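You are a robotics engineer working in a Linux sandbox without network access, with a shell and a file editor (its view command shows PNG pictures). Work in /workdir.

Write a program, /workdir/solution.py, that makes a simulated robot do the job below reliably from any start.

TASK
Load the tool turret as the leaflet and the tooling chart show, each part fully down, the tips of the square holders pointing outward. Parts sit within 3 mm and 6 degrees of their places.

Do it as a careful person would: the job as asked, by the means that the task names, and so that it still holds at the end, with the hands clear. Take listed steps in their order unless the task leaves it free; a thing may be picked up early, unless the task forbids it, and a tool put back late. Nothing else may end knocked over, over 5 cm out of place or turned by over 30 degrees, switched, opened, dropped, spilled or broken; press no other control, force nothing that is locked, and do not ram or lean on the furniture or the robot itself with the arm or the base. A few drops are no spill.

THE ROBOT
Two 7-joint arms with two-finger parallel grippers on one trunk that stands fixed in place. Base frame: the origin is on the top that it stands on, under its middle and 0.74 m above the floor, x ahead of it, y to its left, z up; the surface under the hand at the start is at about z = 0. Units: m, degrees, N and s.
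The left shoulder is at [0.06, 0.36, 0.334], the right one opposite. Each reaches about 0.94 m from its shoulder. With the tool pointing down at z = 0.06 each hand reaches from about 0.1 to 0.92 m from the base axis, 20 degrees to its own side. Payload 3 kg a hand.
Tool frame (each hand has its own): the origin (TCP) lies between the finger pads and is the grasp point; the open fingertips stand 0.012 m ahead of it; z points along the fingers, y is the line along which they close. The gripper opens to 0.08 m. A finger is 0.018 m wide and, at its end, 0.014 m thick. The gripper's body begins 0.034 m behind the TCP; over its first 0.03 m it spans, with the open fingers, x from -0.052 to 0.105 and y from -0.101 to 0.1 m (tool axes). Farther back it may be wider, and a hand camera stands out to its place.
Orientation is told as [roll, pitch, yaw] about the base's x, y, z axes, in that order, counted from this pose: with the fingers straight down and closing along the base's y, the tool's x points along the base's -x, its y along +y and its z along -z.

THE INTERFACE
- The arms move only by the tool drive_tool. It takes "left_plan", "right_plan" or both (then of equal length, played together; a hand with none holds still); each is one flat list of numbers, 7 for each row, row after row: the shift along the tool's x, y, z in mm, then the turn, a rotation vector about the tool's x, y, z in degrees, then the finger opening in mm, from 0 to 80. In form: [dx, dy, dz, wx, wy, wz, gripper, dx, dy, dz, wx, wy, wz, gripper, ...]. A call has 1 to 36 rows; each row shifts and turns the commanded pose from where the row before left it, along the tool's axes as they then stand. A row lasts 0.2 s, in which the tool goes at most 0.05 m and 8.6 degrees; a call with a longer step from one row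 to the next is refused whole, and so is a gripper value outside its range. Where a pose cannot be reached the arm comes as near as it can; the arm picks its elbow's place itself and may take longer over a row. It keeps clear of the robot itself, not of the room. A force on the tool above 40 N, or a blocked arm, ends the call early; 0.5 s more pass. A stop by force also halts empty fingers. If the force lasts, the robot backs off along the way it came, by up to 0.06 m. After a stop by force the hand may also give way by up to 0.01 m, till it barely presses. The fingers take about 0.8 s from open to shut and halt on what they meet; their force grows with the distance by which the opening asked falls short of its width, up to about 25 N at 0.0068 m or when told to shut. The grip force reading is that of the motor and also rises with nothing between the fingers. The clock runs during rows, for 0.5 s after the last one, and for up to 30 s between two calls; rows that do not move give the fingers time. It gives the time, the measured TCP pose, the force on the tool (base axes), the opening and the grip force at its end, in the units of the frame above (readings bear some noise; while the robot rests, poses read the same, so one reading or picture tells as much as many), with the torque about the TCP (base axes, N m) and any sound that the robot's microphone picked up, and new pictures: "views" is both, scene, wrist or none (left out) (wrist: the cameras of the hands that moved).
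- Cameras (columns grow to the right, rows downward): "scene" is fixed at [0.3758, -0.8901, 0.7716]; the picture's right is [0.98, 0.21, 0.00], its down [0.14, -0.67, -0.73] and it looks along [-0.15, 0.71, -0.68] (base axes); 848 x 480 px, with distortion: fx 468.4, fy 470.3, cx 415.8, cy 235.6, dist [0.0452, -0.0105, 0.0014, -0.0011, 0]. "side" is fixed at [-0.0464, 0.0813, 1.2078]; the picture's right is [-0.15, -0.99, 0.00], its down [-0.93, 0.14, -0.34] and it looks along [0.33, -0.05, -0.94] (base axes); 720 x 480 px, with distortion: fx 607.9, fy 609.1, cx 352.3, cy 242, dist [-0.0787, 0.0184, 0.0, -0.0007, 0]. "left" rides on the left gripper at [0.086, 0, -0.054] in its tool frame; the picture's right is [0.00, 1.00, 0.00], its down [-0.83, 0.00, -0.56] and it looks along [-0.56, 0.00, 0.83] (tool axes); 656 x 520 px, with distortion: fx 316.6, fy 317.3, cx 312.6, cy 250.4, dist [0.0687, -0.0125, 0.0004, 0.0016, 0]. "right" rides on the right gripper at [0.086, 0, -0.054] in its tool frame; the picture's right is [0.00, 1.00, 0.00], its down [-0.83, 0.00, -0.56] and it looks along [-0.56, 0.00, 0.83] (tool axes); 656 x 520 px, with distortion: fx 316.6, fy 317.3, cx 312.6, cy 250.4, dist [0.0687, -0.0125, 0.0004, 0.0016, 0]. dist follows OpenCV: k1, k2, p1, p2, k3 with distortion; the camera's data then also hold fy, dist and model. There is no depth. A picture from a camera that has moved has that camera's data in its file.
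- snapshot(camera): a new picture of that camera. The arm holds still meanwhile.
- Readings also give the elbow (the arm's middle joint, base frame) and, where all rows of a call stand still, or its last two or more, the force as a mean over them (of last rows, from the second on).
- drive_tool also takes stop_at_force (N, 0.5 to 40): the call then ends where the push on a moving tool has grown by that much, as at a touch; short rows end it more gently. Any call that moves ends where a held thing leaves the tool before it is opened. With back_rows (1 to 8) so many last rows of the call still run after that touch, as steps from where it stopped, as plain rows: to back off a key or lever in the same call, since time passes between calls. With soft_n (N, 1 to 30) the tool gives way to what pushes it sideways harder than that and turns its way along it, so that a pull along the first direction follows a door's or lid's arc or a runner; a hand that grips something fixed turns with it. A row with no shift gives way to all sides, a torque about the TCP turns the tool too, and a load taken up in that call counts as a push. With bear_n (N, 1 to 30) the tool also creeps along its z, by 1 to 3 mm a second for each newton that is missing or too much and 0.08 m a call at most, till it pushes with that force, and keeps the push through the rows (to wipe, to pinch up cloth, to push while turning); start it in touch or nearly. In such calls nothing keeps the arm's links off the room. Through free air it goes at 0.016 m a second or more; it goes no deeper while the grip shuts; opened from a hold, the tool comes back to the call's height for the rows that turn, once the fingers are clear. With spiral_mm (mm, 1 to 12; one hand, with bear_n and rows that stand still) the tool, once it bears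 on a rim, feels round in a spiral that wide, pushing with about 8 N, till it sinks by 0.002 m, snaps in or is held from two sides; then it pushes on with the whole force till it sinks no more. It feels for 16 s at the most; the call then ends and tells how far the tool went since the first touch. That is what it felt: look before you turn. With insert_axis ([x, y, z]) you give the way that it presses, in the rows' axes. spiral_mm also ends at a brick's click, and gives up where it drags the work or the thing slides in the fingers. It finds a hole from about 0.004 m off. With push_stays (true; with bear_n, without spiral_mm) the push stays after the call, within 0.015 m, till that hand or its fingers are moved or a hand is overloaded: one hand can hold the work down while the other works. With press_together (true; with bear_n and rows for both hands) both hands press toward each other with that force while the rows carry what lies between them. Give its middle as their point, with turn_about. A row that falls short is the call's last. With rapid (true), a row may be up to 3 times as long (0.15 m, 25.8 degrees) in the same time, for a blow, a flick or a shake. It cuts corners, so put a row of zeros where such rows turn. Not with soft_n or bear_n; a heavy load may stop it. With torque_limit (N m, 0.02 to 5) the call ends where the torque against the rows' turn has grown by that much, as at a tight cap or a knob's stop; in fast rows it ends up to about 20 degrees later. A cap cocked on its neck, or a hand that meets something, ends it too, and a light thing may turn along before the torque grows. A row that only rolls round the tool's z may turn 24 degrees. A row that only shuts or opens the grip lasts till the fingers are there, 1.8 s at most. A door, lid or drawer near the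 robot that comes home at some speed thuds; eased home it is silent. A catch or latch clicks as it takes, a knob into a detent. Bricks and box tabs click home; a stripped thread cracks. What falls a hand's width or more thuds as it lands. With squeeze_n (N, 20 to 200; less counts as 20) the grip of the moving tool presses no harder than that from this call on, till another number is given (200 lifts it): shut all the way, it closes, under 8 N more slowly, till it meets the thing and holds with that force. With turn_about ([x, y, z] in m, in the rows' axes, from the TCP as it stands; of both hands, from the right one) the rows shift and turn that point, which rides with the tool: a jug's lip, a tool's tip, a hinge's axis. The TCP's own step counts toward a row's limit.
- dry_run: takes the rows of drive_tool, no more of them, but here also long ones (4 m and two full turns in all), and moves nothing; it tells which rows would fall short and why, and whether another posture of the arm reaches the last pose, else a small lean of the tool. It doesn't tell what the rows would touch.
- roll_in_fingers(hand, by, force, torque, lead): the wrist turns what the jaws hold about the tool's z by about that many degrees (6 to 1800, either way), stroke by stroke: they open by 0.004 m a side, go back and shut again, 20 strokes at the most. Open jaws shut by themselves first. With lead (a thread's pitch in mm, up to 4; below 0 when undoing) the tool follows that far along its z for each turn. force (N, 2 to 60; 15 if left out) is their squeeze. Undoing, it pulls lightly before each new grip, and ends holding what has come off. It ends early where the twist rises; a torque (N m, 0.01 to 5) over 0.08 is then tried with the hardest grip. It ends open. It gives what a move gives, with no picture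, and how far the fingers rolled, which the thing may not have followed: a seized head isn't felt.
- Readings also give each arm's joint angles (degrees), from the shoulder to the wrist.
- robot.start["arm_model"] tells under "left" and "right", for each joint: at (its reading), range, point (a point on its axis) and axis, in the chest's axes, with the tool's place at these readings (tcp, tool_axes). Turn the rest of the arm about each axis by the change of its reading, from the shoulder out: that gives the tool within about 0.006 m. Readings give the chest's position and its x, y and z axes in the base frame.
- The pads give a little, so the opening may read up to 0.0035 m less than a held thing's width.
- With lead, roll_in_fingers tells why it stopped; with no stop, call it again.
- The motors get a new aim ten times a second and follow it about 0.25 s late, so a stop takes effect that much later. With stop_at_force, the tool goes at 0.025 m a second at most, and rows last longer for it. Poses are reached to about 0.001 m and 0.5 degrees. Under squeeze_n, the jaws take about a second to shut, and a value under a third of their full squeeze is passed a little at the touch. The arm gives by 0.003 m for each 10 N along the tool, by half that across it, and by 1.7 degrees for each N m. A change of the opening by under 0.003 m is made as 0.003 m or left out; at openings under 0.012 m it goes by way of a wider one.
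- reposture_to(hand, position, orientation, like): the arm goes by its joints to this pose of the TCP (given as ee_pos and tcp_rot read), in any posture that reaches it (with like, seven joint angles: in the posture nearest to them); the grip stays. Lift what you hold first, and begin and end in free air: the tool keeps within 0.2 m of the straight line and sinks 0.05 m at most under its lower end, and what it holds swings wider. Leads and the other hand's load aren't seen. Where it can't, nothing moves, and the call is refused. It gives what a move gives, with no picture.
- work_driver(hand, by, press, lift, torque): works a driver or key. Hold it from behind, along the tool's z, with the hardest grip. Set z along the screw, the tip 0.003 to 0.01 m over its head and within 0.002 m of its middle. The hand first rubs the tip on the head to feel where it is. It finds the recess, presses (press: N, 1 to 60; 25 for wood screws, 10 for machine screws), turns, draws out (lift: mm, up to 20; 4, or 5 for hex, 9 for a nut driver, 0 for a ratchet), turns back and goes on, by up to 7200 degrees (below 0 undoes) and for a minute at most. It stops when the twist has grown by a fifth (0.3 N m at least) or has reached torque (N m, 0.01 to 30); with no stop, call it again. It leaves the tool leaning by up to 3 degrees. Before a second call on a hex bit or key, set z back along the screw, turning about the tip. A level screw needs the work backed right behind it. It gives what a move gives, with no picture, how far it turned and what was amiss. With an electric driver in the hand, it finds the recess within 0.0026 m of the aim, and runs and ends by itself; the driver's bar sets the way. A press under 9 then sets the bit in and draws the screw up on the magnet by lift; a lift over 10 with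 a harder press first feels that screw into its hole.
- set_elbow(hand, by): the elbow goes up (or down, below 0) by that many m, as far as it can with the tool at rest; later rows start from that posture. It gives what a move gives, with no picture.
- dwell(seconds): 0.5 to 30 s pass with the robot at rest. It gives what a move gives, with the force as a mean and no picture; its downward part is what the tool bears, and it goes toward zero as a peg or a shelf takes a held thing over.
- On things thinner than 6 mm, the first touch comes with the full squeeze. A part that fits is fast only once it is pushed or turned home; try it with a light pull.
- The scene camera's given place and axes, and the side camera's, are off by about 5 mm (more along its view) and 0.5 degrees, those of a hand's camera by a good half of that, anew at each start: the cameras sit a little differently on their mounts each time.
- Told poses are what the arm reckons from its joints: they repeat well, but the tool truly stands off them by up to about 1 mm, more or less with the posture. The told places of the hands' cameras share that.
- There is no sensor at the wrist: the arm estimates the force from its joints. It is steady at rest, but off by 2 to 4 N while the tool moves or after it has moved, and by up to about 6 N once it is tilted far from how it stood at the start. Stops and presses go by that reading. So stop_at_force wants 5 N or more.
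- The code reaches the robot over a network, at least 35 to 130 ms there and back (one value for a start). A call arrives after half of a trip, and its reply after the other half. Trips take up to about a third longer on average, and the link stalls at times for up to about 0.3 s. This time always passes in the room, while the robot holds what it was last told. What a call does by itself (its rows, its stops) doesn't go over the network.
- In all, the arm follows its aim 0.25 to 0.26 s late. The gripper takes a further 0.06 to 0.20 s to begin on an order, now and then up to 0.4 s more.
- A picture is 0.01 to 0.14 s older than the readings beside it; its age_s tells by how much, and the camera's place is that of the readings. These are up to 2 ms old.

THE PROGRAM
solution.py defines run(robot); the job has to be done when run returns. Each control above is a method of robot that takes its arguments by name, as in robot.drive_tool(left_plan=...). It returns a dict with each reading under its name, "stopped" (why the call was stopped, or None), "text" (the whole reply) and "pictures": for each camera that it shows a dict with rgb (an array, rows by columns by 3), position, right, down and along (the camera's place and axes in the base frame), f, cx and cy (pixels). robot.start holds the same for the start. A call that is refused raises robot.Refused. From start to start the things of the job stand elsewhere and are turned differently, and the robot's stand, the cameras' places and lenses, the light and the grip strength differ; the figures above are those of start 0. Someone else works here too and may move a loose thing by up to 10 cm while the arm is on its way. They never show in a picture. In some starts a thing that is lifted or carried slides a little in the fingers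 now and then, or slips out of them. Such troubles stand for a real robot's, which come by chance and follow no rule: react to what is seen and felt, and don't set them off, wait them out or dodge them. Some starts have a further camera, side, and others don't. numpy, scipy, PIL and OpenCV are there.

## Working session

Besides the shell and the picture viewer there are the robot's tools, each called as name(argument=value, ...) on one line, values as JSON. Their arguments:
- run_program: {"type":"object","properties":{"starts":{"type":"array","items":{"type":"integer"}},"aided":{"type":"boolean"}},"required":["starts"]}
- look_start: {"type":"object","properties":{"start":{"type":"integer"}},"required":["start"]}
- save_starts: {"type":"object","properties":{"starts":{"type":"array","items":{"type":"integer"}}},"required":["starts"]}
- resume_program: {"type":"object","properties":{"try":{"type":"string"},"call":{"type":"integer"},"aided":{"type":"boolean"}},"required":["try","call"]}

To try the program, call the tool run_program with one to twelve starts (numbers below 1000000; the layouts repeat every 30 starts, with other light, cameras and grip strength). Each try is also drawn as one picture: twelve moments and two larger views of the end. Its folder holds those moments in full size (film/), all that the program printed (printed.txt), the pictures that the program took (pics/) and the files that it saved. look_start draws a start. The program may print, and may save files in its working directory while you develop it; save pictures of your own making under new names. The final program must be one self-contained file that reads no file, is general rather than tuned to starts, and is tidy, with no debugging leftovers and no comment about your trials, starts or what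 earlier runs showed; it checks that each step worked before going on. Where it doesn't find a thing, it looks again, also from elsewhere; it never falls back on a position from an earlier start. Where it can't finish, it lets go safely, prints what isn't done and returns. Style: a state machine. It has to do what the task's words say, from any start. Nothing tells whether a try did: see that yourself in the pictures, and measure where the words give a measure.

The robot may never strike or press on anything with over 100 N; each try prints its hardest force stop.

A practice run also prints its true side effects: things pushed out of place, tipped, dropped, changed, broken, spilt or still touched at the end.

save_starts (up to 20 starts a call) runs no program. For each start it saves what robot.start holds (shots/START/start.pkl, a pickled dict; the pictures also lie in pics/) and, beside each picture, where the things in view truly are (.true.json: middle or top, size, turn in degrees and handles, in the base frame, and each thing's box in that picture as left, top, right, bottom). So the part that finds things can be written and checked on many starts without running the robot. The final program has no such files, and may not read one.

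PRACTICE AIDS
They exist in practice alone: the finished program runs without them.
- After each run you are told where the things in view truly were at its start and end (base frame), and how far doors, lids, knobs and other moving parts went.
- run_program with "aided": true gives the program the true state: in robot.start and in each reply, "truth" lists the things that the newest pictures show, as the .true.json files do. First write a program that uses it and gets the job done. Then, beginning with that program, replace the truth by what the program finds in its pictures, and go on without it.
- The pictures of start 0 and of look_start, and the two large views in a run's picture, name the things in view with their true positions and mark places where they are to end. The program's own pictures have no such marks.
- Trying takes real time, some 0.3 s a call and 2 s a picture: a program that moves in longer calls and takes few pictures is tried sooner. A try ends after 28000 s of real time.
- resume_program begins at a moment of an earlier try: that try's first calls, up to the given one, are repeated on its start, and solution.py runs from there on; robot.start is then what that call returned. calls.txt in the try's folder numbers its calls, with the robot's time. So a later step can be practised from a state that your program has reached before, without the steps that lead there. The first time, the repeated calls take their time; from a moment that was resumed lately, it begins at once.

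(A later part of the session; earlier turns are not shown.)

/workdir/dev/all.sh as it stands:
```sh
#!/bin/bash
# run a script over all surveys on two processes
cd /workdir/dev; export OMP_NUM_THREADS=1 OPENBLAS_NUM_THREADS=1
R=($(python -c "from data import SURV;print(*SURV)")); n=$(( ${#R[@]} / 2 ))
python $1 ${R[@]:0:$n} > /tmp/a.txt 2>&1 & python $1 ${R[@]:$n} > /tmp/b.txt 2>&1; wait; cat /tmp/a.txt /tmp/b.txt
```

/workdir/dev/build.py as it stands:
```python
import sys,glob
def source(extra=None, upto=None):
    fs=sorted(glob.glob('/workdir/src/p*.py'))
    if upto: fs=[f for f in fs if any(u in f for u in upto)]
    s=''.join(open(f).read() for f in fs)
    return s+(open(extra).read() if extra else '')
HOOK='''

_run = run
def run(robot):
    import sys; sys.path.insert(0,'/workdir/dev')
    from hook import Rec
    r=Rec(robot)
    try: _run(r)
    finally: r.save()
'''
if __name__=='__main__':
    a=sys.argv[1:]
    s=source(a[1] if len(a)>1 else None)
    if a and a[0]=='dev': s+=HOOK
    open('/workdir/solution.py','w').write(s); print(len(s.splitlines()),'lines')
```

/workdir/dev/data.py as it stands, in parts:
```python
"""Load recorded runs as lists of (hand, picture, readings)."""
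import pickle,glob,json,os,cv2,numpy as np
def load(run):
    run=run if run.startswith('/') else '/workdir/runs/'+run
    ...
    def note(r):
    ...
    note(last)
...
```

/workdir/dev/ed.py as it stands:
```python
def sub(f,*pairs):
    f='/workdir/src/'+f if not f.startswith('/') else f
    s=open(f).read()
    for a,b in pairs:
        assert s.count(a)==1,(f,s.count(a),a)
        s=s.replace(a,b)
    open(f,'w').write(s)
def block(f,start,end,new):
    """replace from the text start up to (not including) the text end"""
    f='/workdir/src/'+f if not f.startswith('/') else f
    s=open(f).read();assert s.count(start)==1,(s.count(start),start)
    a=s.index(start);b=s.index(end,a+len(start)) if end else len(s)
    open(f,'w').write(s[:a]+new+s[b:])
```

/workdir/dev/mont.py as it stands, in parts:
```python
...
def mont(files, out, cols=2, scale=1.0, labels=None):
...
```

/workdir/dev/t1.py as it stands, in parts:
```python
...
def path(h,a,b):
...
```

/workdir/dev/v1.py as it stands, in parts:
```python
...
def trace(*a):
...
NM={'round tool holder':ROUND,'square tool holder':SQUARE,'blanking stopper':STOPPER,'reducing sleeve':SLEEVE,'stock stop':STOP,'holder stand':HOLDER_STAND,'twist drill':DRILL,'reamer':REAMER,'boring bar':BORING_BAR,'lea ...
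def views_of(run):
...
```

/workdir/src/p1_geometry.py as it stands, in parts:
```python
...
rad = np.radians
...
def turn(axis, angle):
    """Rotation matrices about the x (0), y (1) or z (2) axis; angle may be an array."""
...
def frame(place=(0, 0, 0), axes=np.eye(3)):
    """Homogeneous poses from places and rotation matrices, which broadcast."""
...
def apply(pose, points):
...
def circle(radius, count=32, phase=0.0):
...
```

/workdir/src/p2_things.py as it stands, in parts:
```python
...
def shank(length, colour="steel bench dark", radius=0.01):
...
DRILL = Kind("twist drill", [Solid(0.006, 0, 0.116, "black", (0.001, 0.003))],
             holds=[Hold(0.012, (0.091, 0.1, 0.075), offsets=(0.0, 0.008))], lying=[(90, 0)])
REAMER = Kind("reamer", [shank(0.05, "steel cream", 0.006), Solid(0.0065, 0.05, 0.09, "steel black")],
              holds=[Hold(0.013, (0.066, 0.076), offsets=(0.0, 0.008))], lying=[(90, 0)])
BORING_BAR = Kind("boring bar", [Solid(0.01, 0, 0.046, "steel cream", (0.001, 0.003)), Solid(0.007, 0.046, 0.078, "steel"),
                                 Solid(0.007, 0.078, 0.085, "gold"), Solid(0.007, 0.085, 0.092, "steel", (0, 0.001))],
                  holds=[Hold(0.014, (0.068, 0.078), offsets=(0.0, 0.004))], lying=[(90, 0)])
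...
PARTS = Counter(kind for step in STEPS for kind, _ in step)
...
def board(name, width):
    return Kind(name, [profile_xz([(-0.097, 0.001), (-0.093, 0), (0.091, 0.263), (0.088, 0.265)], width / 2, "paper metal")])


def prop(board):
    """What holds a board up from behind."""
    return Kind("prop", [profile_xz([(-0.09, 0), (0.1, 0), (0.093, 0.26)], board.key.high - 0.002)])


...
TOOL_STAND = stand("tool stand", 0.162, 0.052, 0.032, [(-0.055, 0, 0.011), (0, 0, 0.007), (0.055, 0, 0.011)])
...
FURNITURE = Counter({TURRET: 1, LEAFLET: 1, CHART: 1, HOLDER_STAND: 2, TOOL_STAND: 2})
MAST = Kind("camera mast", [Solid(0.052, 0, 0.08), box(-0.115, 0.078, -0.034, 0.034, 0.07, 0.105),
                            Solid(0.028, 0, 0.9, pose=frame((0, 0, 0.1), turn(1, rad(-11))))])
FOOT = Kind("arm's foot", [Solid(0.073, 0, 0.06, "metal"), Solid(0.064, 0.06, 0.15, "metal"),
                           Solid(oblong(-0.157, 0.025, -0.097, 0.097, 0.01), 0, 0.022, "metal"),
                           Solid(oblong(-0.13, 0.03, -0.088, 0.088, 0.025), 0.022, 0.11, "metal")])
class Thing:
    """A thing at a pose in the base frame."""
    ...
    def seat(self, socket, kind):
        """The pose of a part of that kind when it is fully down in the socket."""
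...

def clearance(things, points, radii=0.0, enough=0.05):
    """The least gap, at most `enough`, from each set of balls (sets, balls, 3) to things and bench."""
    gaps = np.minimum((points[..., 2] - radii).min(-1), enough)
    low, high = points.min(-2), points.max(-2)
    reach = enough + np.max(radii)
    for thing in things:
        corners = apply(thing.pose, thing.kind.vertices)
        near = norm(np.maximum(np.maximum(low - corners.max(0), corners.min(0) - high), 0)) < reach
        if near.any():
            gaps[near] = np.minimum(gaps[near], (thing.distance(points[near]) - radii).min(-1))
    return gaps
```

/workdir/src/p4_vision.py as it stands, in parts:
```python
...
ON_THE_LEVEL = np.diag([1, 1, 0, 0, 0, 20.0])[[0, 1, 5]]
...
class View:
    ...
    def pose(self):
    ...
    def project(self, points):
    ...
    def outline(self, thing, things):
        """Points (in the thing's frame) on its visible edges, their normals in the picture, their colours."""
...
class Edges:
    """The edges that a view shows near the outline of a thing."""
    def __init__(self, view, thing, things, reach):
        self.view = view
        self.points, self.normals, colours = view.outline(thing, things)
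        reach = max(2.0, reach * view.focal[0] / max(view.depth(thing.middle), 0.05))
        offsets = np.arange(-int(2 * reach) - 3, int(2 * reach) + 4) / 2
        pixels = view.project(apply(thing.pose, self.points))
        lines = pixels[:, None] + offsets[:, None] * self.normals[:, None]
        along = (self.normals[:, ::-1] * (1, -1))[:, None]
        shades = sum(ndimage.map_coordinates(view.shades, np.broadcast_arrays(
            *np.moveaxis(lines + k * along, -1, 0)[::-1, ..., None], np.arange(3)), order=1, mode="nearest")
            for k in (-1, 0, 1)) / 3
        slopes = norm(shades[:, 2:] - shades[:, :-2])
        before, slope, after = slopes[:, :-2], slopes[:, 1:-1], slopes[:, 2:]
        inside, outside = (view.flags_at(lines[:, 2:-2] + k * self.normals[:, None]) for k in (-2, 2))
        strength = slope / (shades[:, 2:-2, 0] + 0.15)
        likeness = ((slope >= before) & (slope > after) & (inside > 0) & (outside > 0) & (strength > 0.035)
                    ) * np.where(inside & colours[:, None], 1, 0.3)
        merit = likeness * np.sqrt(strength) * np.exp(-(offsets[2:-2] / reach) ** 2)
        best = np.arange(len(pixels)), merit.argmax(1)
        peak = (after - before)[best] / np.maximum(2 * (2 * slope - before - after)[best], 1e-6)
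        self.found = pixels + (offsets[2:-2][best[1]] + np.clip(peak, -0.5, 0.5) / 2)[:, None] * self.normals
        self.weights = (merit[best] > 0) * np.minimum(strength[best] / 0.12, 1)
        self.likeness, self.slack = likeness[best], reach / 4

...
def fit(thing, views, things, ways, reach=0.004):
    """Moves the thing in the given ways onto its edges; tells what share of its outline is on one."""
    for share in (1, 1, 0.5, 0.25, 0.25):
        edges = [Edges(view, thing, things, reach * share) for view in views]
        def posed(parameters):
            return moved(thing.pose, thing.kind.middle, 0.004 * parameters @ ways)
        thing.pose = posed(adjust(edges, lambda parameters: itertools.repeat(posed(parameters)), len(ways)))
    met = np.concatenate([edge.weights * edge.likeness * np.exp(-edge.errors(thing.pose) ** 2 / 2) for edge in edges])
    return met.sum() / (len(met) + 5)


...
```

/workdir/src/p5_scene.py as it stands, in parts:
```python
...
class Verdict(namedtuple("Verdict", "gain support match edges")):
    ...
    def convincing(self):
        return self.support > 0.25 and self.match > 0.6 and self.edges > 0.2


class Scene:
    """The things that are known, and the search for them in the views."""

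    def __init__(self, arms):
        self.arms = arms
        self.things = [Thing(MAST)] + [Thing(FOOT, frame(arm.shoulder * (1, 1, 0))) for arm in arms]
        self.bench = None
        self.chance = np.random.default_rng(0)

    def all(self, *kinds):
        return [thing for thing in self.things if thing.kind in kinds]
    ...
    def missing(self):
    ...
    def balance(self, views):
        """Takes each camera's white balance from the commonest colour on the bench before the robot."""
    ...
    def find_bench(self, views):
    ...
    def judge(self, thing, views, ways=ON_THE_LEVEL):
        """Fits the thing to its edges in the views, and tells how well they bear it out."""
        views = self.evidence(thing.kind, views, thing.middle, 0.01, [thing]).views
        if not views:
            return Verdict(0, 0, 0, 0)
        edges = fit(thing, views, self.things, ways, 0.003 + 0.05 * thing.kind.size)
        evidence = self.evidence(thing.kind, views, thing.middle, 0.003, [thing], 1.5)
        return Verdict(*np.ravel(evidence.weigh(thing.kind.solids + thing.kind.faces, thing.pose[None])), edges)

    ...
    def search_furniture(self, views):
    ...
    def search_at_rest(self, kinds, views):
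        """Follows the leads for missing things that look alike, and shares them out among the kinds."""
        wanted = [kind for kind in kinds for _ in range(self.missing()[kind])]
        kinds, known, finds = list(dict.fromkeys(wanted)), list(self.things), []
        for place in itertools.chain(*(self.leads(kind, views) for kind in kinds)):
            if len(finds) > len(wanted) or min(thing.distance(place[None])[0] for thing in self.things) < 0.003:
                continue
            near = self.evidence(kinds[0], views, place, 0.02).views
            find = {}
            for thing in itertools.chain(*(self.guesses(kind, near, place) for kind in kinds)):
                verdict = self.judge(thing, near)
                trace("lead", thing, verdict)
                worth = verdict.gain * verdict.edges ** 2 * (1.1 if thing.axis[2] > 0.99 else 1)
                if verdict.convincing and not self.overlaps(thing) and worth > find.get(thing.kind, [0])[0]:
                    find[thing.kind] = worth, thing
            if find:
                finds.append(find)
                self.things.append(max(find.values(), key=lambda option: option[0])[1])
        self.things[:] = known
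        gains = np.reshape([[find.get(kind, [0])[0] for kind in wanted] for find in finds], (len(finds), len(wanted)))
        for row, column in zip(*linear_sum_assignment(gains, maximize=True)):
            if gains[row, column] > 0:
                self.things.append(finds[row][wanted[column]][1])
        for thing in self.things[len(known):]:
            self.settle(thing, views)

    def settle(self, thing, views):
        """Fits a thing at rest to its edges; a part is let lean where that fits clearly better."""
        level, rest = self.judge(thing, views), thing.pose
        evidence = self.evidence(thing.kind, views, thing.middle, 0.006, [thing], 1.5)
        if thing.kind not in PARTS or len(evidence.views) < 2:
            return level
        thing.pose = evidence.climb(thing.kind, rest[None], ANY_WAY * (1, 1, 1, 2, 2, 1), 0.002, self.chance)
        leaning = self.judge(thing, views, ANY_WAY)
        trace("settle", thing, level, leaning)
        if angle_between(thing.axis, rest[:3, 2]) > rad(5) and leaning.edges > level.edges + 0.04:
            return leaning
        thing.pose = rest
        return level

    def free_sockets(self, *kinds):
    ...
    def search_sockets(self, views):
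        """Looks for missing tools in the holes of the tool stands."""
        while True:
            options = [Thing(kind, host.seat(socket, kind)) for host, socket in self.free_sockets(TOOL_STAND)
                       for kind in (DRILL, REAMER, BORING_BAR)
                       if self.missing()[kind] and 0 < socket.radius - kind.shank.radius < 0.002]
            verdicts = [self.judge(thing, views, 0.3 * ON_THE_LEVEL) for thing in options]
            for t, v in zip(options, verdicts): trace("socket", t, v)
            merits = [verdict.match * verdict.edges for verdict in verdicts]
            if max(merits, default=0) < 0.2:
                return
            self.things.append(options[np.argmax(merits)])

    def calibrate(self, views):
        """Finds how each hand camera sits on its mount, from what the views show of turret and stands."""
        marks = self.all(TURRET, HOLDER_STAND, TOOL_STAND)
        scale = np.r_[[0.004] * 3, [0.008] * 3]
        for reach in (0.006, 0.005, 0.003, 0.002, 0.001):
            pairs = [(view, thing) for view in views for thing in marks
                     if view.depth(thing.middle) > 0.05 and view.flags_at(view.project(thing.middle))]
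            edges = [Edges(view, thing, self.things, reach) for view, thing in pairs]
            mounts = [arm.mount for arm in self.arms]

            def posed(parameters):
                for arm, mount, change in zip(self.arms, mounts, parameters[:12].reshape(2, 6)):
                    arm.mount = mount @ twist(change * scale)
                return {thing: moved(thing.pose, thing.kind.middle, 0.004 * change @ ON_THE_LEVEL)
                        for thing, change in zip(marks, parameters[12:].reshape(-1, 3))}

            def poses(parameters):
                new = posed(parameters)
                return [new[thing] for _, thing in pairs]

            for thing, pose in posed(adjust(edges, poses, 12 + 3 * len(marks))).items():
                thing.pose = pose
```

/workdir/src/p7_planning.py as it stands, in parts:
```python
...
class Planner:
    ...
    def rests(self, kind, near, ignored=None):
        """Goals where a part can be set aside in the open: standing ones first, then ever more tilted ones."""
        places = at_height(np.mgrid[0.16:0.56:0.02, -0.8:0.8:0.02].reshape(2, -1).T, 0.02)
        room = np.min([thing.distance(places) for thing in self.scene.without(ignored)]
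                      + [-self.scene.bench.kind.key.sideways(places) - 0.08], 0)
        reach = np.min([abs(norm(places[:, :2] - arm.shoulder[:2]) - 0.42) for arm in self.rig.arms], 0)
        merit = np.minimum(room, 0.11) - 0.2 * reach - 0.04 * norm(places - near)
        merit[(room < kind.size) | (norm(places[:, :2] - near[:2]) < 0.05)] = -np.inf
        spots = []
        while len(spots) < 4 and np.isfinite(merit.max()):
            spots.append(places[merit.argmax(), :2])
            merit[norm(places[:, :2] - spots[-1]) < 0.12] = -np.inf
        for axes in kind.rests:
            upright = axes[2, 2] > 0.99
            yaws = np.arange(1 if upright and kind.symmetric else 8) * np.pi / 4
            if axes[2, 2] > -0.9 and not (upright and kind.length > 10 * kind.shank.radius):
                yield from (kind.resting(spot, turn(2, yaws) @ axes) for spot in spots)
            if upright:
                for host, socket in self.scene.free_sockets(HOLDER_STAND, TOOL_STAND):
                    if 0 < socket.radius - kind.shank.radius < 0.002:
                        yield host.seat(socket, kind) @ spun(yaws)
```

```bash
J=/tmp/bash_jobs.1000/1c5316b8167a; for i in $(seq 100); do [ -f $J/rc ] && break; sleep 5; done; cat $J/stdout $J/stderr
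```

```text
008_start1 t 0.9 9.1 32.3 turret (array([ 0.34, -0.  ]), -0.0) median err 0.7 {}
008_start13 t 0.9 8.1 22.2 turret (array([ 0.341, -0.201]), -0.0) median err 1.4 {}
     square holder [ 0.117 -0.532  0.02 ] err [ 53.7 479.9  11. ] tilt 0 90 dyaw 0
     leaflet [ 0.631 -0.145  0.133] err [ 1.4  8.  -0.5] tilt 0 0 dyaw 0.4
     tooling chart [ 0.597 -0.547  0.133] err [-1.9 -2.7 -0.5] tilt 0 0 dyaw -4.8
008_start15 t 0.7 6.9 29.6 turret (array([ 0.34 , -0.001]), -0.0) median err 1.2 {}
     leaflet [0.63  0.128 0.133] err [-0.2 -8.  -0.5] tilt 0 0 dyaw -0.5
008_start22 t 0.7 7.6 28.3 turret (array([ 0.34, -0.1 ]), -0.0) median err 0.7 {}
     tooling chart [ 0.64  -0.53   0.133] err [-3.8 -5.3 -0.5] tilt 0 0 dyaw -0.2
008_start23 t 0.8 9.6 31.9 turret (array([ 0.291, -0.001]), -0.1) median err 1.1 {}
     red stopper [0.293 0.193 0.023] err [ 0.9 -1.   0.9] tilt 19 159 dyaw 0
008_start25 t 0.7 9.7 34.6 turret (array([0.29 , 0.049]), -0.0) median err 1.2 {}
008_start27 t 0.9 8.1 35.8 turret (array([0.341, 0.099]), -0.1) median err 1.6 {}
008_start28 t 0.8 7.4 31.0 turret (array([0.34, 0.2 ]), 0.0) median err 0.7 {}
     leaflet [0.656 0.241 0.133] err [-2.3 -6.8 -0.5] tilt 0 0 dyaw 0.2
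     tooling chart [ 0.629 -0.202  0.133] err [-10.5   1.3  -0.5] tilt 0 0 dyaw 3.5
008_start3 t 0.8 8.8 30.3 turret (array([ 0.339, -0.1  ]), -0.0) median err 0.9 {}
     red stopper [0.206 0.072 0.022] err [-0.5  0.2  0. ] tilt 0 180 dyaw 0
     tooling chart [ 0.628 -0.552  0.133] err [-4.9 10.9 -0.5] tilt 0 0 dyaw -0.4
008_start4 t 0.7 8.8 34.7 turret (array([ 0.341, -0.   ]), -0.0) median err 0.7 {}
008_start7 t 0.7 8.2 27.5 turret (array([ 0.34 , -0.001]), -0.0) median err 1.0 {}
     tooling chart [ 0.643 -0.435  0.133] err [-6.6 -4.5 -0.5] tilt 0 0 dyaw 0.4
008_start8 t 0.8 6.9 32.6 turret (array([0.34 , 0.001]), 0.0) median err 0.9 {}
009_start10 t 0.7 8.8 26.6 turret (array([ 0.339, -0.099]), -0.1) median err 1.5 {}
     square holder [ 0.157 -0.239  0.033] err [-0.7  1.3 -2. ] tilt 0 0 dyaw -0.1
     tooling chart [ 0.597 -0.469  0.133] err [-6.3  2.2 -0.5] tilt 0 0 dyaw -1.8
009_start11 t 0.7 7.6 30.8 turret (array([ 0.34, -0.2 ]), 0.1) median err 0.8 {}
     tooling chart [ 0.646 -0.55   0.133] err [-9.6  3.6 -0.5] tilt 0 0 dyaw 6.3
009_start12 t 0.8 8.4 30.5 turret (array([ 0.34, -0.2 ]), 0.1) median err 0.6 {}
     leaflet [ 0.579 -0.184  0.133] err [-28.3  -1.2  -0.5] tilt 0 0 dyaw 0.5
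     tooling chart [ 0.668 -0.615  0.133] err [ 3.2 12.4 -0.5] tilt 0 0 dyaw 0.5
009_start14 t 0.9 9.2 35.0 turret (array([0.29 , 0.001]), -0.1) median err 0.9 {}
009_start2 t 0.8 7.5 31.4 turret (array([ 0.34 , -0.199]), 0.0) median err 0.6 {}
     leaflet [ 0.595 -0.124  0.133] err [  33.5 -508.1   -0.5] tilt 0 0 dyaw -0.2
     tooling chart [ 0.632 -0.599  0.133] err [-40.3 506.2  -0.5] tilt 0 0 dyaw -0.2
009_start30 t 0.7 8.7 30.0 turret (array([0.34, 0.  ]), -0.0) median err 0.8 {}
     leaflet [0.609 0.12  0.133] err [-7.5 -1.8 -0.5] tilt 0 0 dyaw -0.9
     tooling chart [ 0.644 -0.378  0.133] err [ 6.3 -4.3 -0.5] tilt 0 0 dyaw 0.3
009_start5 t 0.7 7.8 32.2 turret (array([0.291, 0.1  ]), 0.0) median err 1.1 {}
009_start6 t 0.8 8.4 35.0 turret (array([0.34, 0.2 ]), 0.1) median err 0.7 {}
009_start9 t 0.8 9.0 33.4 turret (array([0.34 , 0.001]), 0.0) median err 0.9 {}
010_start16 t 0.8 8.7 31.6 turret (array([ 0.34, -0.1 ]), -0.0) median err 0.8 {}
     tooling chart [ 0.652 -0.535  0.133] err [-9.5 -1.  -0.5] tilt 0 0 dyaw -3.3
010_start17 t 0.8 8.1 36.5 turret (array([0.34, 0.2 ]), 0.0) median err 0.6 {}
     stock stop [0.127 0.063 0.034] err [-2.1  1.6  0.7] tilt 7 0 dyaw 0
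     tooling chart [ 0.65  -0.213  0.133] err [ 1.6  7.9 -0.5] tilt 0 0 dyaw 0.2
010_start18 t 0.9 9.0 36.3 turret (array([0.29 , 0.251]), -0.0) median err 1.0 {}
     leaflet [0.554 0.286 0.133] err [-3.6 -5.9 -0.5] tilt 0 0 dyaw -0.2
010_start19 t 0.7 7.8 30.1 turret (array([0.34, 0.1 ]), -0.0) median err 0.5 {}
     tooling chart [ 0.598 -0.249  0.133] err [-8.4  2.9 -0.5] tilt 0 0 dyaw 1.9
010_start20 t 0.7 8.0 38.6 turret (array([ 0.34, -0.1 ]), -0.0) median err 0.8 {}
010_start21 t 0.8 7.7 31.8 turret (array([0.341, 0.201]), 0.1) median err 1.4 {}
     boring bar [0.462 0.594 0.05 ] err [ 2.1  1.4 -0. ] tilt 0 0 dyaw 0
     stock stop [0.434 0.069 0.034] err [2.5 0.2 0. ] tilt 0 0 dyaw 0
     leaflet [0.626 0.233 0.133] err [-3.  -7.1 -0.5] tilt 0 0 dyaw -0.5
010_start24 t 0.8 8.7 35.5 turret (array([ 0.341, -0.1  ]), -0.0) median err 0.8 {}
     tooling chart [ 0.593 -0.55   0.133] err [-12.1  -2.5  -0.5] tilt 0 0 dyaw 5.3
010_start26 t 0.8 8.6 23.1 turret (array([ 0.34, -0.2 ]), -0.0) median err 0.7 {}
     leaflet [ 0.575 -0.094  0.133] err [-13.5  -2.   -0.5] tilt 0 0 dyaw -4.4
010_start29 t 0.8 8.1 26.6 turret (array([ 0.339, -0.1  ]), -0.0) median err 0.9 {}
     tooling chart [ 0.61  -0.488  0.133] err [-6.8  2.3 -0.5] tilt 0 0 dyaw -1.4
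lead holder stand false                  38 [0.7  0.87 0.89] [0.71 0.87 0.89] [0.22 0.33 0.39]
lead holder stand true                   56 [0.87 0.89 0.92] [0.89 0.9  0.93] [0.34 0.39 0.55]
lead holder stand wrong                  4 [0.89 0.9  0.91] [0.91 0.92 0.93] [0.42 0.43 0.44]
lead leaflet false                       30 [0.47 0.52 0.55] [0.8  0.87 0.88] [0.39 0.53 0.56]
lead leaflet true                        62 [0.   0.2  0.28] [0.   0.79 0.88] [0.21 0.32 0.54]
lead leaflet wrong                       6 [0.55 0.69 0.7 ] [0.85 0.91 0.92] [0.21 0.43 0.45]
lead red stopper true                    60 [0.89 0.92 0.94] [0.89 0.92 0.94] [0.57 0.74 0.78]
lead red stopper wrong                   8 [0.81 0.89 0.89] [0.84 0.9  0.9 ] [0.47 0.62 0.64]
lead round holder false                  117 [0.29 0.41 0.82] [0.97 0.99 0.99] [0.28 0.46 0.57]
lead round holder true                   120 [0.32 0.46 0.55] [0.65 0.73 0.8 ] [0.61 0.67 0.72]
lead round holder wrong                  216 [0.33 0.47 0.64] [0.69 0.8  0.88] [0.2  0.31 0.41]
lead sleeve true                         60 [0.64 0.84 0.88] [0.64 0.84 0.88] [0.6  0.67 0.73]
lead sleeve wrong                        7 [0.57 0.62 0.63] [0.67 0.77 0.77] [0.36 0.4  0.42]
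lead square holder false                 242 [0.29 0.44 0.72] [0.91 0.97 0.98] [0.25 0.45 0.62]
lead square holder true                  61 [0.43 0.54 0.7 ] [0.7  0.74 0.82] [0.54 0.57 0.62]
lead square holder wrong                 313 [0.32 0.57 0.73] [0.76 0.85 0.91] [0.19 0.24 0.41]
lead stock stop false                    25 [0.27 0.39 0.53] [0.93 0.96 0.98] [0.28 0.38 0.44]
lead stock stop true                     30 [0.57 0.69 0.74] [0.87 0.9  0.92] [0.47 0.5  0.55]
lead stock stop wrong                    1 [0.33 0.33 0.33] [0.81 0.81 0.81] [0.2 0.2 0.2]
lead tool stand false                    45 [0.63 0.81 0.91] [0.67 0.81 0.91] [0.16 0.29 0.37]
lead tool stand true                     57 [0.74 0.8  0.85] [0.8  0.83 0.85] [0.32 0.36 0.52]
lead tool stand wrong                    3 [0.83 0.85 0.85] [0.86 0.86 0.86] [0.41 0.45 0.47]
lead tooling chart false                 47 [0.55 0.69 0.76] [0.89 0.92 0.93] [0.46 0.56 0.81]
lead tooling chart true                  44 [-0.01  0.19  0.54] [0.   0.78 0.89] [0.23 0.36 0.48]
lead tooling chart wrong                 19 [0.24 0.7  0.79] [0.83 0.9  0.92] [0.31 0.48 0.79]
socket boring bar false                  252 [-0.54 -0.46 -0.39] [0.36 0.41 0.48] [0.11 0.13 0.15]
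socket boring bar true                   84 [0.36 0.5  0.61] [0.69 0.78 0.85] [0.34 0.4  0.45]
socket reamer true                       60 [0.27 0.33 0.39] [0.67 0.69 0.75] [0.41 0.48 0.56]
socket reamer wrong                      30 [0.23 0.32 0.34] [0.77 0.8  0.81] [0.57 0.6  0.62]
socket twist drill true                  36 [-0.08  0.06  0.23] [0.6  0.64 0.74] [0.66 0.66 0.73]
socket twist drill wrong                 30 [-0.43 -0.39 -0.25] [0.03 0.07 0.15] [0.19 0.22 0.24]
```

```bash
cd /workdir/dev; cat > v4.py <<'EOF'
"""overlay saved scene on views: v4.py run i j k"""
from v1 import *
KINDS={k.name:k for k in [*PARTS,*FURNITURE,MAST,FOOT]}
run=sys.argv[1];arms,V,T=views_of(run);sc=Scene(arms);sc.balance(V)
th,b,T,L=pickle.load(open(f'scenes/{int(run.split("start")[1])%30}.pkl','rb'))
things=[Thing(KINDS[n],p) for n,p in th if n in KINDS]
def draw2(v):
    im=np.ascontiguousarray(v.rgb[:,:,::-1]).copy()
    for t in things:
        p,n,c=v.outline(t,things)
        for u,w in (v.project(apply(t.pose,p))+0.5).astype(int): cv2.circle(im,(u,w),int(t.kind in BOARDS),(0,255,0) if t.kind in PARTS else (255,0,255),-1)
    return im
mont([draw2(V[int(i)]) for i in sys.argv[2:]],'/workdir/view/a.png',3)
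EOF
python v4.py 009_start12 2 3 9 10 11 12;  python - <<'EOF'
import pickle,numpy as np
np.set_printoptions(precision=2,suppress=True)
L=pickle.load(open('scenes/13.pkl','rb'))[3]
for a in L:
    if a[0]=='lead' and 'holder' in a[1][0] and 'stand' not in a[1][0] and (a[2][3]>0.35 or abs(a[1][1][1]+0.53)<0.03): print(a[1][0],np.round(a[1][1],3).tolist(),a[1][2],a[2])
EOF
```

```text
round holder [0.471, -0.058, 0.034] 1.0 [62.44  0.6   0.82  0.7 ]
round holder [0.453, -0.293, 0.034] 1.0 [60.12  0.64  0.85  0.76]
round holder [0.46, -0.286, 0.034] -1.0 [30.52  0.45  0.72  0.36]
round holder [0.184, -0.27, 0.034] 1.0 [73.36  0.67  0.85  0.77]
round holder [0.144, -0.615, 0.034] 1.0 [39.24  0.49  0.75  0.68]
round holder [0.625, -0.372, 0.034] 1.0 [8.86 0.68 0.68 0.48]
round holder [0.625, -0.369, 0.02] 0.0 [12.18  0.73  0.73  0.4 ]
round holder [0.628, -0.371, 0.034] -1.0 [11.16  0.79  0.79  0.48]
square holder [0.628, -0.365, 0.02] 0.0 [10.04  0.59  0.63  0.4 ]
square holder [0.632, -0.37, 0.02] 0.0 [10.07  0.66  0.66  0.48]
square holder [0.623, -0.371, 0.02] 0.0 [9.81 0.61 0.61 0.37]
square holder [0.159, -0.051, 0.031] 1.0 [95.36  0.73  0.82  0.62]
```

View /workdir/view/a.png

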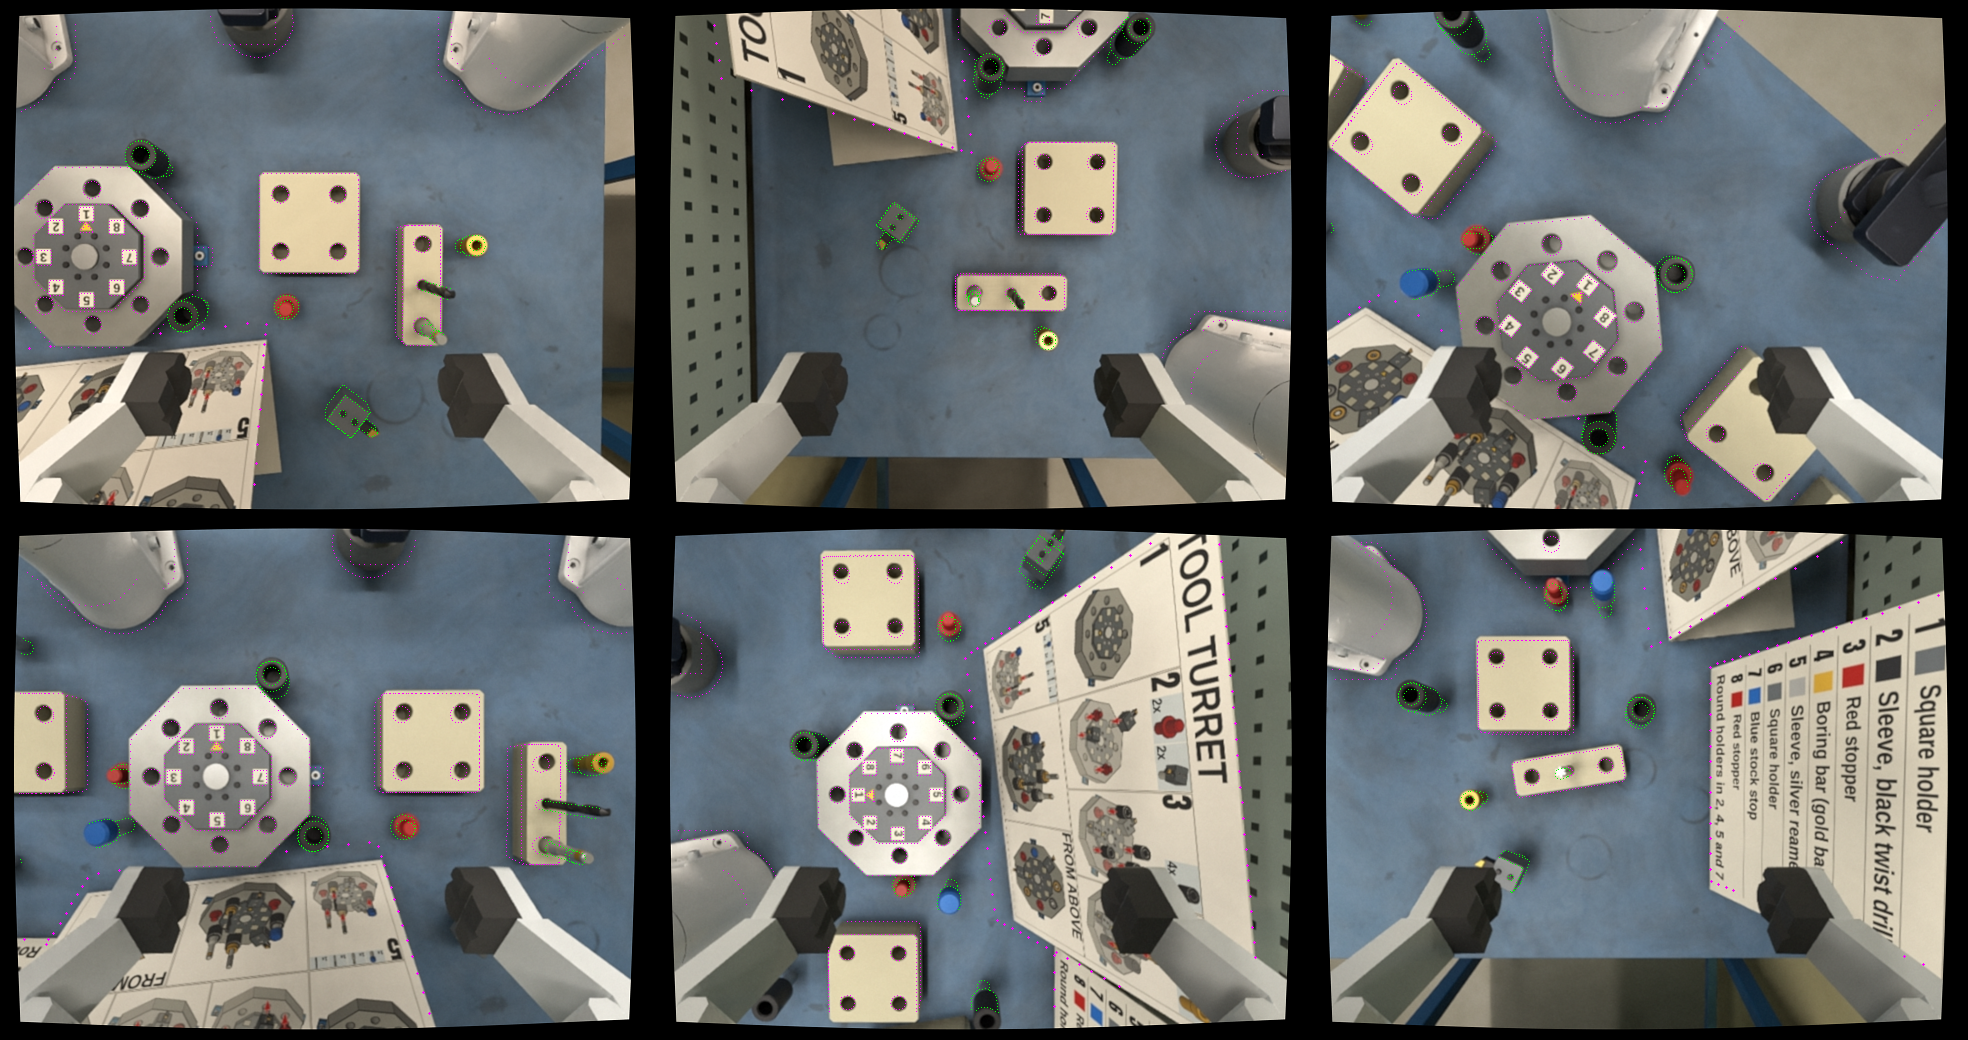

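```bash
cd /workdir/dev; cat > /tmp/e.py <<'EOF'
import sys;sys.path.insert(0,'/workdir/dev')
from ed import *
sub('p4_vision.py',
("""                    ) * np.where(inside & colours[:, None], 1, 0.3)
        merit = likeness * np.sqrt(strength) * np.exp(""","""                    ) * np.where(inside & colours[:, None], 1, 0.3)
        merit = likeness * np.where(outside & colours[:, None], 0.5, 1) * np.sqrt(strength) * np.exp("""),
("""    for share in (1, 1, 0.5, 0.25, 0.25):
        edges = [Edges(view, thing, things, reach * share) for view in views]
""","""    for reach in np.geomspace(reach, 0.001, 4 + int(reach / 0.008))[:-1].tolist() + [0.001] * 2:
        edges = [Edges(view, thing, things, reach) for view in views]
"""))
sub('p5_scene.py',("0.003 + 0.05 * thing.kind.size","0.04 if thing.kind in BOARDS else 0.003 + 0.05 * thing.kind.size"),
("self.edges > 0.2","self.edges > 0.28"),("len(finds) > len(wanted) or","len(finds) > len(wanted) + 1 or"))
block('p5_scene.py',"        self.things[:] = known\n","    def settle",'''        self.things[:] = known
        for thing in share_out(finds, wanted):
            self.things.append(thing)
            self.settle(thing, views)

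''')
block('p5_scene.py',"        while True:\n            options","    def calibrate",'''        wanted = [kind for kind in (DRILL, REAMER, BORING_BAR) if self.missing()[kind]]
        finds = []
        for host, socket in self.free_sockets(TOOL_STAND):
            finds.append({})
            for thing in (Thing(kind, host.seat(socket, kind)) for kind in wanted if fits(kind, socket)):
                verdict = self.judge(thing, views, 0.3 * ON_THE_LEVEL)
                trace("socket", thing, verdict)
                if verdict.match > 0.5 and verdict.edges > 0.25:
                    finds[-1][thing.kind] = verdict.match * verdict.edges, thing
        self.things += share_out(finds, wanted)

''')
sub('p5_scene.py',('''

class Scene:''','''

def share_out(finds, wanted):
    """The things that suit the wanted kinds best, one of each find: {kind: (worth, thing)}."""
    worths = np.reshape([[find.get(kind, [0])[0] for kind in wanted] for find in finds], (len(finds), len(wanted)))
    return [finds[row][wanted[column]][1] for row, column in zip(*linear_sum_assignment(worths, maximize=True))
            if worths[row, column] > 0]


class Scene:'''))
sub('p2_things.py',('''def clearance(''','''def fits(kind, socket):
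    return 0 < socket.radius - kind.shank.radius < 0.002


def clearance('''))
sub('p7_planning.py',("if 0 < socket.radius - kind.shank.radius < 0.002:","if fits(kind, socket):"))
EOF
python /tmp/e.py; cat > v5.py <<'EOF'
from v1 import *
for run in sys.argv[1:]:
    t0=time.time();arms,V,T=views_of(run);sc=Scene(arms);sc.balance(V);sc.find_bench(V);sc.search_furniture(V);o=[]
    for t in T:
        k=NM.get(t['name'])
        if k in BOARDS:
            if not sc.all(k): o.append('missing');continue
            th=sc.all(k)[0];e=(th.middle-t['centre'])*1000;yaw=np.degrees(np.arctan2(th.pose[1,0],th.pose[0,0]));o.append((np.round(e[:2]).tolist(),round(float(yaw-t['yaw']-90))))
    print(run,round(time.time()-t0),o,{k.name:n for k,n in sc.missing().items() if k in FURNITURE})
EOF
./all.sh v5.py
```

```text
008_start1 9 [([-0.0, -1.0], 0), ([0.0, -1.0], 0)] {}
008_start13 8 [([5.0, 8.0], 0), ([-29.0, 1.0], 0)] {}
008_start15 9 [([3.0, -8.0], 0), ([2.0, 0.0], 0)] {}
008_start22 8 [([1.0, -4.0], -1), ([-1.0, -6.0], 0)] {}
008_start23 9 [([-1.0, -2.0], 0), ([0.0, -2.0], 0)] {}
008_start25 9 [([1.0, 2.0], -1), ([-1.0, -1.0], 0)] {}
008_start27 8 [([3.0, -4.0], 0), ([7.0, 1.0], 0)] {}
008_start28 7 [([1.0, -7.0], 0), ([-8.0, 1.0], 3)] {}
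008_start3 8 [([3.0, -2.0], -1), ([3.0, -13.0], -1)] {}
008_start4 8 [([1.0, 2.0], 0), ([2.0, 0.0], 0)] {}
008_start7 8 [([0.0, -5.0], -1), ([-4.0, -4.0], 0)] {}
008_start8 8 [([3.0, -1.0], 0), ([1.0, -2.0], 1)] {}
009_start10 9 [([-1.0, 3.0], 0), ([-4.0, 2.0], -2)] {}
009_start11 7 [([-7.0, 4.0], 6), ([-1.0, 3.0], 1)] {}
009_start12 8 [([-25.0, -1.0], 0), ([6.0, 11.0], 0)] {}
009_start14 8 [([2.0, 1.0], 0), 'missing'] {'tooling chart': 1}
009_start2 7 [([36.0, -509.0], 0), ([-37.0, 505.0], 0)] {}
009_start30 8 [([-4.0, -4.0], -1), ([9.0, -4.0], 0)] {}
009_start5 8 [([2.0, -5.0], 0), ([-0.0, -1.0], 0)] {}
009_start6 8 [([4.0, -4.0], 0), ([4.0, 4.0], 0)] {}
009_start9 8 [([-1.0, 1.0], -1), ([-0.0, 3.0], 0)] {}
010_start16 8 [([-7.0, -1.0], -3), ([-0.0, -0.0], 0)] {}
010_start17 8 [([5.0, 7.0], 0), ([-0.0, 1.0], -1)] {}
010_start18 9 [([-0.0, -6.0], 0), ([5.0, 5.0], 0)] {}
010_start19 9 [([1.0, -1.0], 0), ([-7.0, 2.0], 2)] {}
010_start20 8 [([1.0, -2.0], -2), ([2.0, 4.0], 0)] {}
010_start21 8 [([-0.0, -7.0], 0), ([3.0, 5.0], 0)] {}
010_start24 8 [([2.0, -3.0], 0), ([-30.0, -3.0], 0)] {}
010_start26 8 [([-71.0, 539.0], -3), ([78.0, -529.0], 5)] {}
010_start29 8 [([5.0, -0.0], 0), ([-4.0, 2.0], -1)] {}
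```

```bash
cd /workdir/dev; python - <<'EOF'
import pickle,collections
c=collections.Counter()
for s in range(30):
    for t in pickle.load(open(f'scenes/{s}.pkl','rb'))[2]: c[t['name'],tuple(t['size'])]+=1
for k in sorted(c): print(k,c[k])
EOF
cat > v6.py <<'EOF'
from v1 import *
ims=[]
for spec in sys.argv[1:]:
    run,*ids=spec.split(':');arms,V,T=views_of(run);sc=Scene(arms);sc.balance(V)
    things=[Thing(NM[t['name']],frame((*t['centre'][:2],0),turn(2,rad(t['yaw']+90)))) for t in T if NM.get(t['name']) in BOARDS]
    for i in ids:
        v=V[int(i)];im=np.ascontiguousarray(v.rgb[:,:,::-1]).copy()
        for t in things:
            p,n,c=v.outline(t,things)
            for u,w in (v.project(apply(t.pose,p))+0.5).astype(int): cv2.circle(im,(u,w),1,(255,0,255),-1)
        ims.append(im)
mont(ims,'/workdir/view/a.png',3)
EOF
python v6.py 009_start12:3:11:12 010_start26:10:11:12
```

```text
('blanking stopper', (0.034, 0.034, 0.044)) 60
('boring bar', (0.02, 0.02, 0.092)) 30
('holder stand', (0.132, 0.132, 0.038)) 60
('large ring casting', (0.084, 0.084, 0.016)) 1
('leaflet', (0.42, 0.193, 0.265)) 30
('reamer', (0.013, 0.013, 0.09)) 30
('reducing sleeve', (0.028, 0.028, 0.038)) 60
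('round tool holder', (0.039, 0.039, 0.068)) 120
('square tool holder', (0.064, 0.04, 0.065)) 60
('stock stop', (0.032, 0.032, 0.068)) 30
('tool stand', (0.052, 0.162, 0.032)) 60
('tooling chart', (0.34, 0.193, 0.265)) 30
('twist drill', (0.012, 0.012, 0.116)) 30
```

View /workdir/view/a.png

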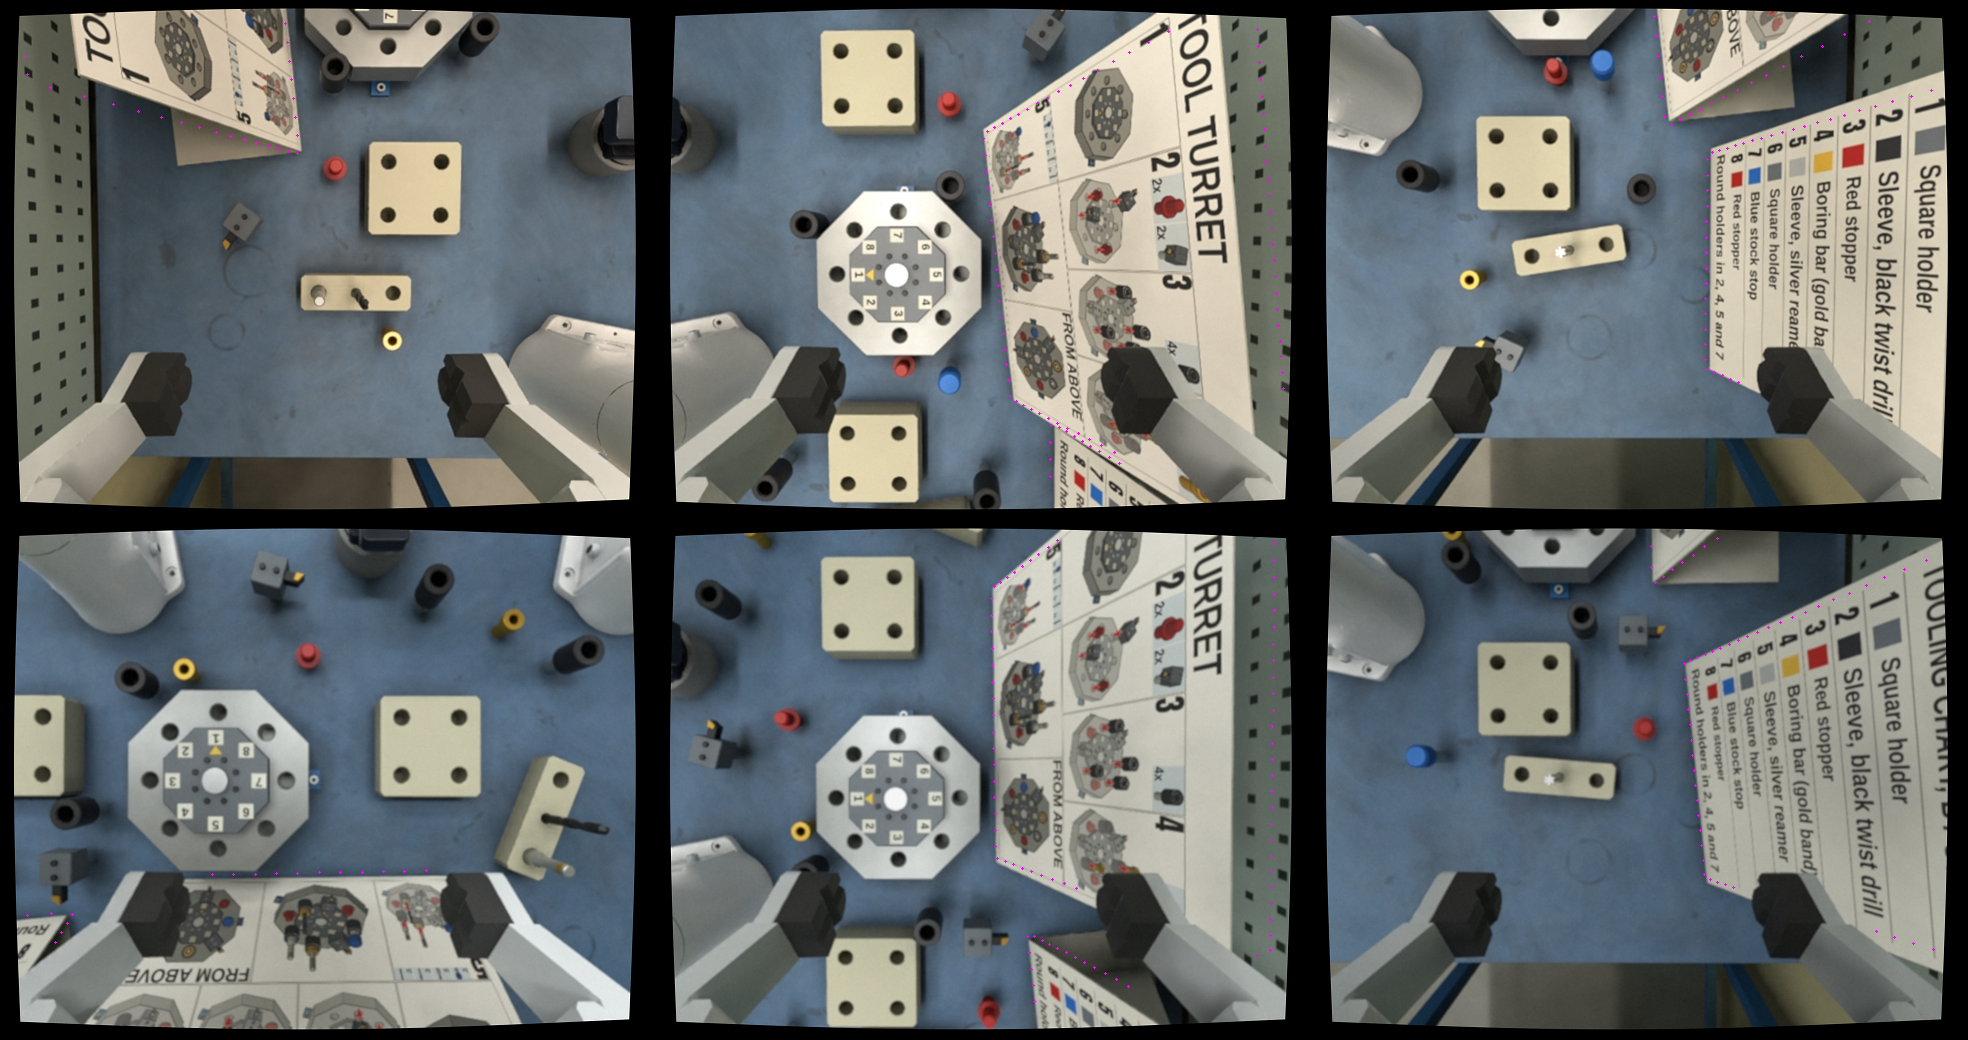

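```bash
cd /workdir/dev; python - <<'EOF'
from ed import *
sub('p2_things.py',("[(-0.097, 0.001), (-0.093, 0), (0.091, 0.263), (0.088, 0.265)]","[(-0.097, 0.002), (-0.093, 0), (0.058, 0.262), (0.054, 0.265)]"),("[(-0.09, 0), (0.1, 0), (0.093, 0.26)]","[(-0.09, 0), (0.1, 0), (0.062, 0.26)]"))
EOF
python v6.py 009_start12:3:11:12 010_start26:10:11:12; ./all.sh v5.py
```

```text
008_start1 9 [([-1.0, 1.0], 0), ([-1.0, 1.0], 0)] {}
008_start13 8 [([2.0, 2.0], 1), ([5.0, -2.0], 0)] {}
008_start15 9 [([3.0, -6.0], -1), ([1.0, 1.0], 0)] {}
008_start22 8 [([-0.0, 1.0], -1), ([-2.0, 1.0], -1)] {}
008_start23 11 [([0.0, -1.0], 1), ([3.0, -0.0], 2)] {}
008_start25 9 [([1.0, 0.0], -1), ([-3.0, 1.0], 0)] {}
008_start27 8 [([1.0, 5.0], 0), ([3.0, 5.0], 1)] {}
008_start28 8 [([1.0, -3.0], 0), ([-1.0, -0.0], -1)] {}
008_start3 8 [([3.0, -2.0], 0), ([-8.0, 1.0], 0)] {}
008_start4 8 [([-2.0, -0.0], -1), ([4.0, -0.0], 0)] {}
008_start7 9 [([-0.0, -3.0], 0), ([-4.0, -2.0], 1)] {}
008_start8 8 [([3.0, -1.0], 0), ([1.0, -1.0], 1)] {}
009_start10 9 [([-0.0, 1.0], 0), ([0.0, 4.0], 0)] {}
009_start11 8 [([-2.0, 4.0], 1), ([-2.0, 4.0], 1)] {}
009_start12 8 [([-4.0, 4.0], 0), ([6.0, 7.0], 0)] {}
009_start14 9 [([1.0, 1.0], 0), ([2.0, 1.0], 0)] {}
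009_start2 7 [([-2.0, 3.0], -1), ([-1.0, 1.0], -1)] {}
009_start30 9 [([-8.0, -2.0], 0), ([9.0, -2.0], 0)] {}
009_start5 8 [([2.0, 2.0], 0), ([-2.0, -0.0], 0)] {}
009_start6 9 [([4.0, -1.0], 1), ([2.0, -3.0], -1)] {}
009_start9 8 [([-1.0, 2.0], -1), ([-0.0, 1.0], 0)] {}
010_start16 8 [([-0.0, 0.0], 0), ([-1.0, -0.0], 0)] {}
010_start17 9 [([4.0, 3.0], 0), ([-1.0, 2.0], -1)] {}
010_start18 10 [([-0.0, -3.0], 0), ([4.0, -0.0], 0)] {}
010_start19 9 [([0.0, 2.0], 0), ([-7.0, 1.0], 2)] {}
010_start20 8 [([-1.0, 1.0], 0), ([-2.0, 3.0], 0)] {}
010_start21 8 [([-1.0, -0.0], 0), ([2.0, 3.0], 1)] {}
010_start24 8 [([4.0, -2.0], 0), ([3.0, 4.0], 0)] {}
010_start26 9 [([2.0, -0.0], 0), ([1.0, -4.0], 1)] {}
010_start29 8 [([5.0, 2.0], 0), ([0.0, 3.0], 0)] {}
```

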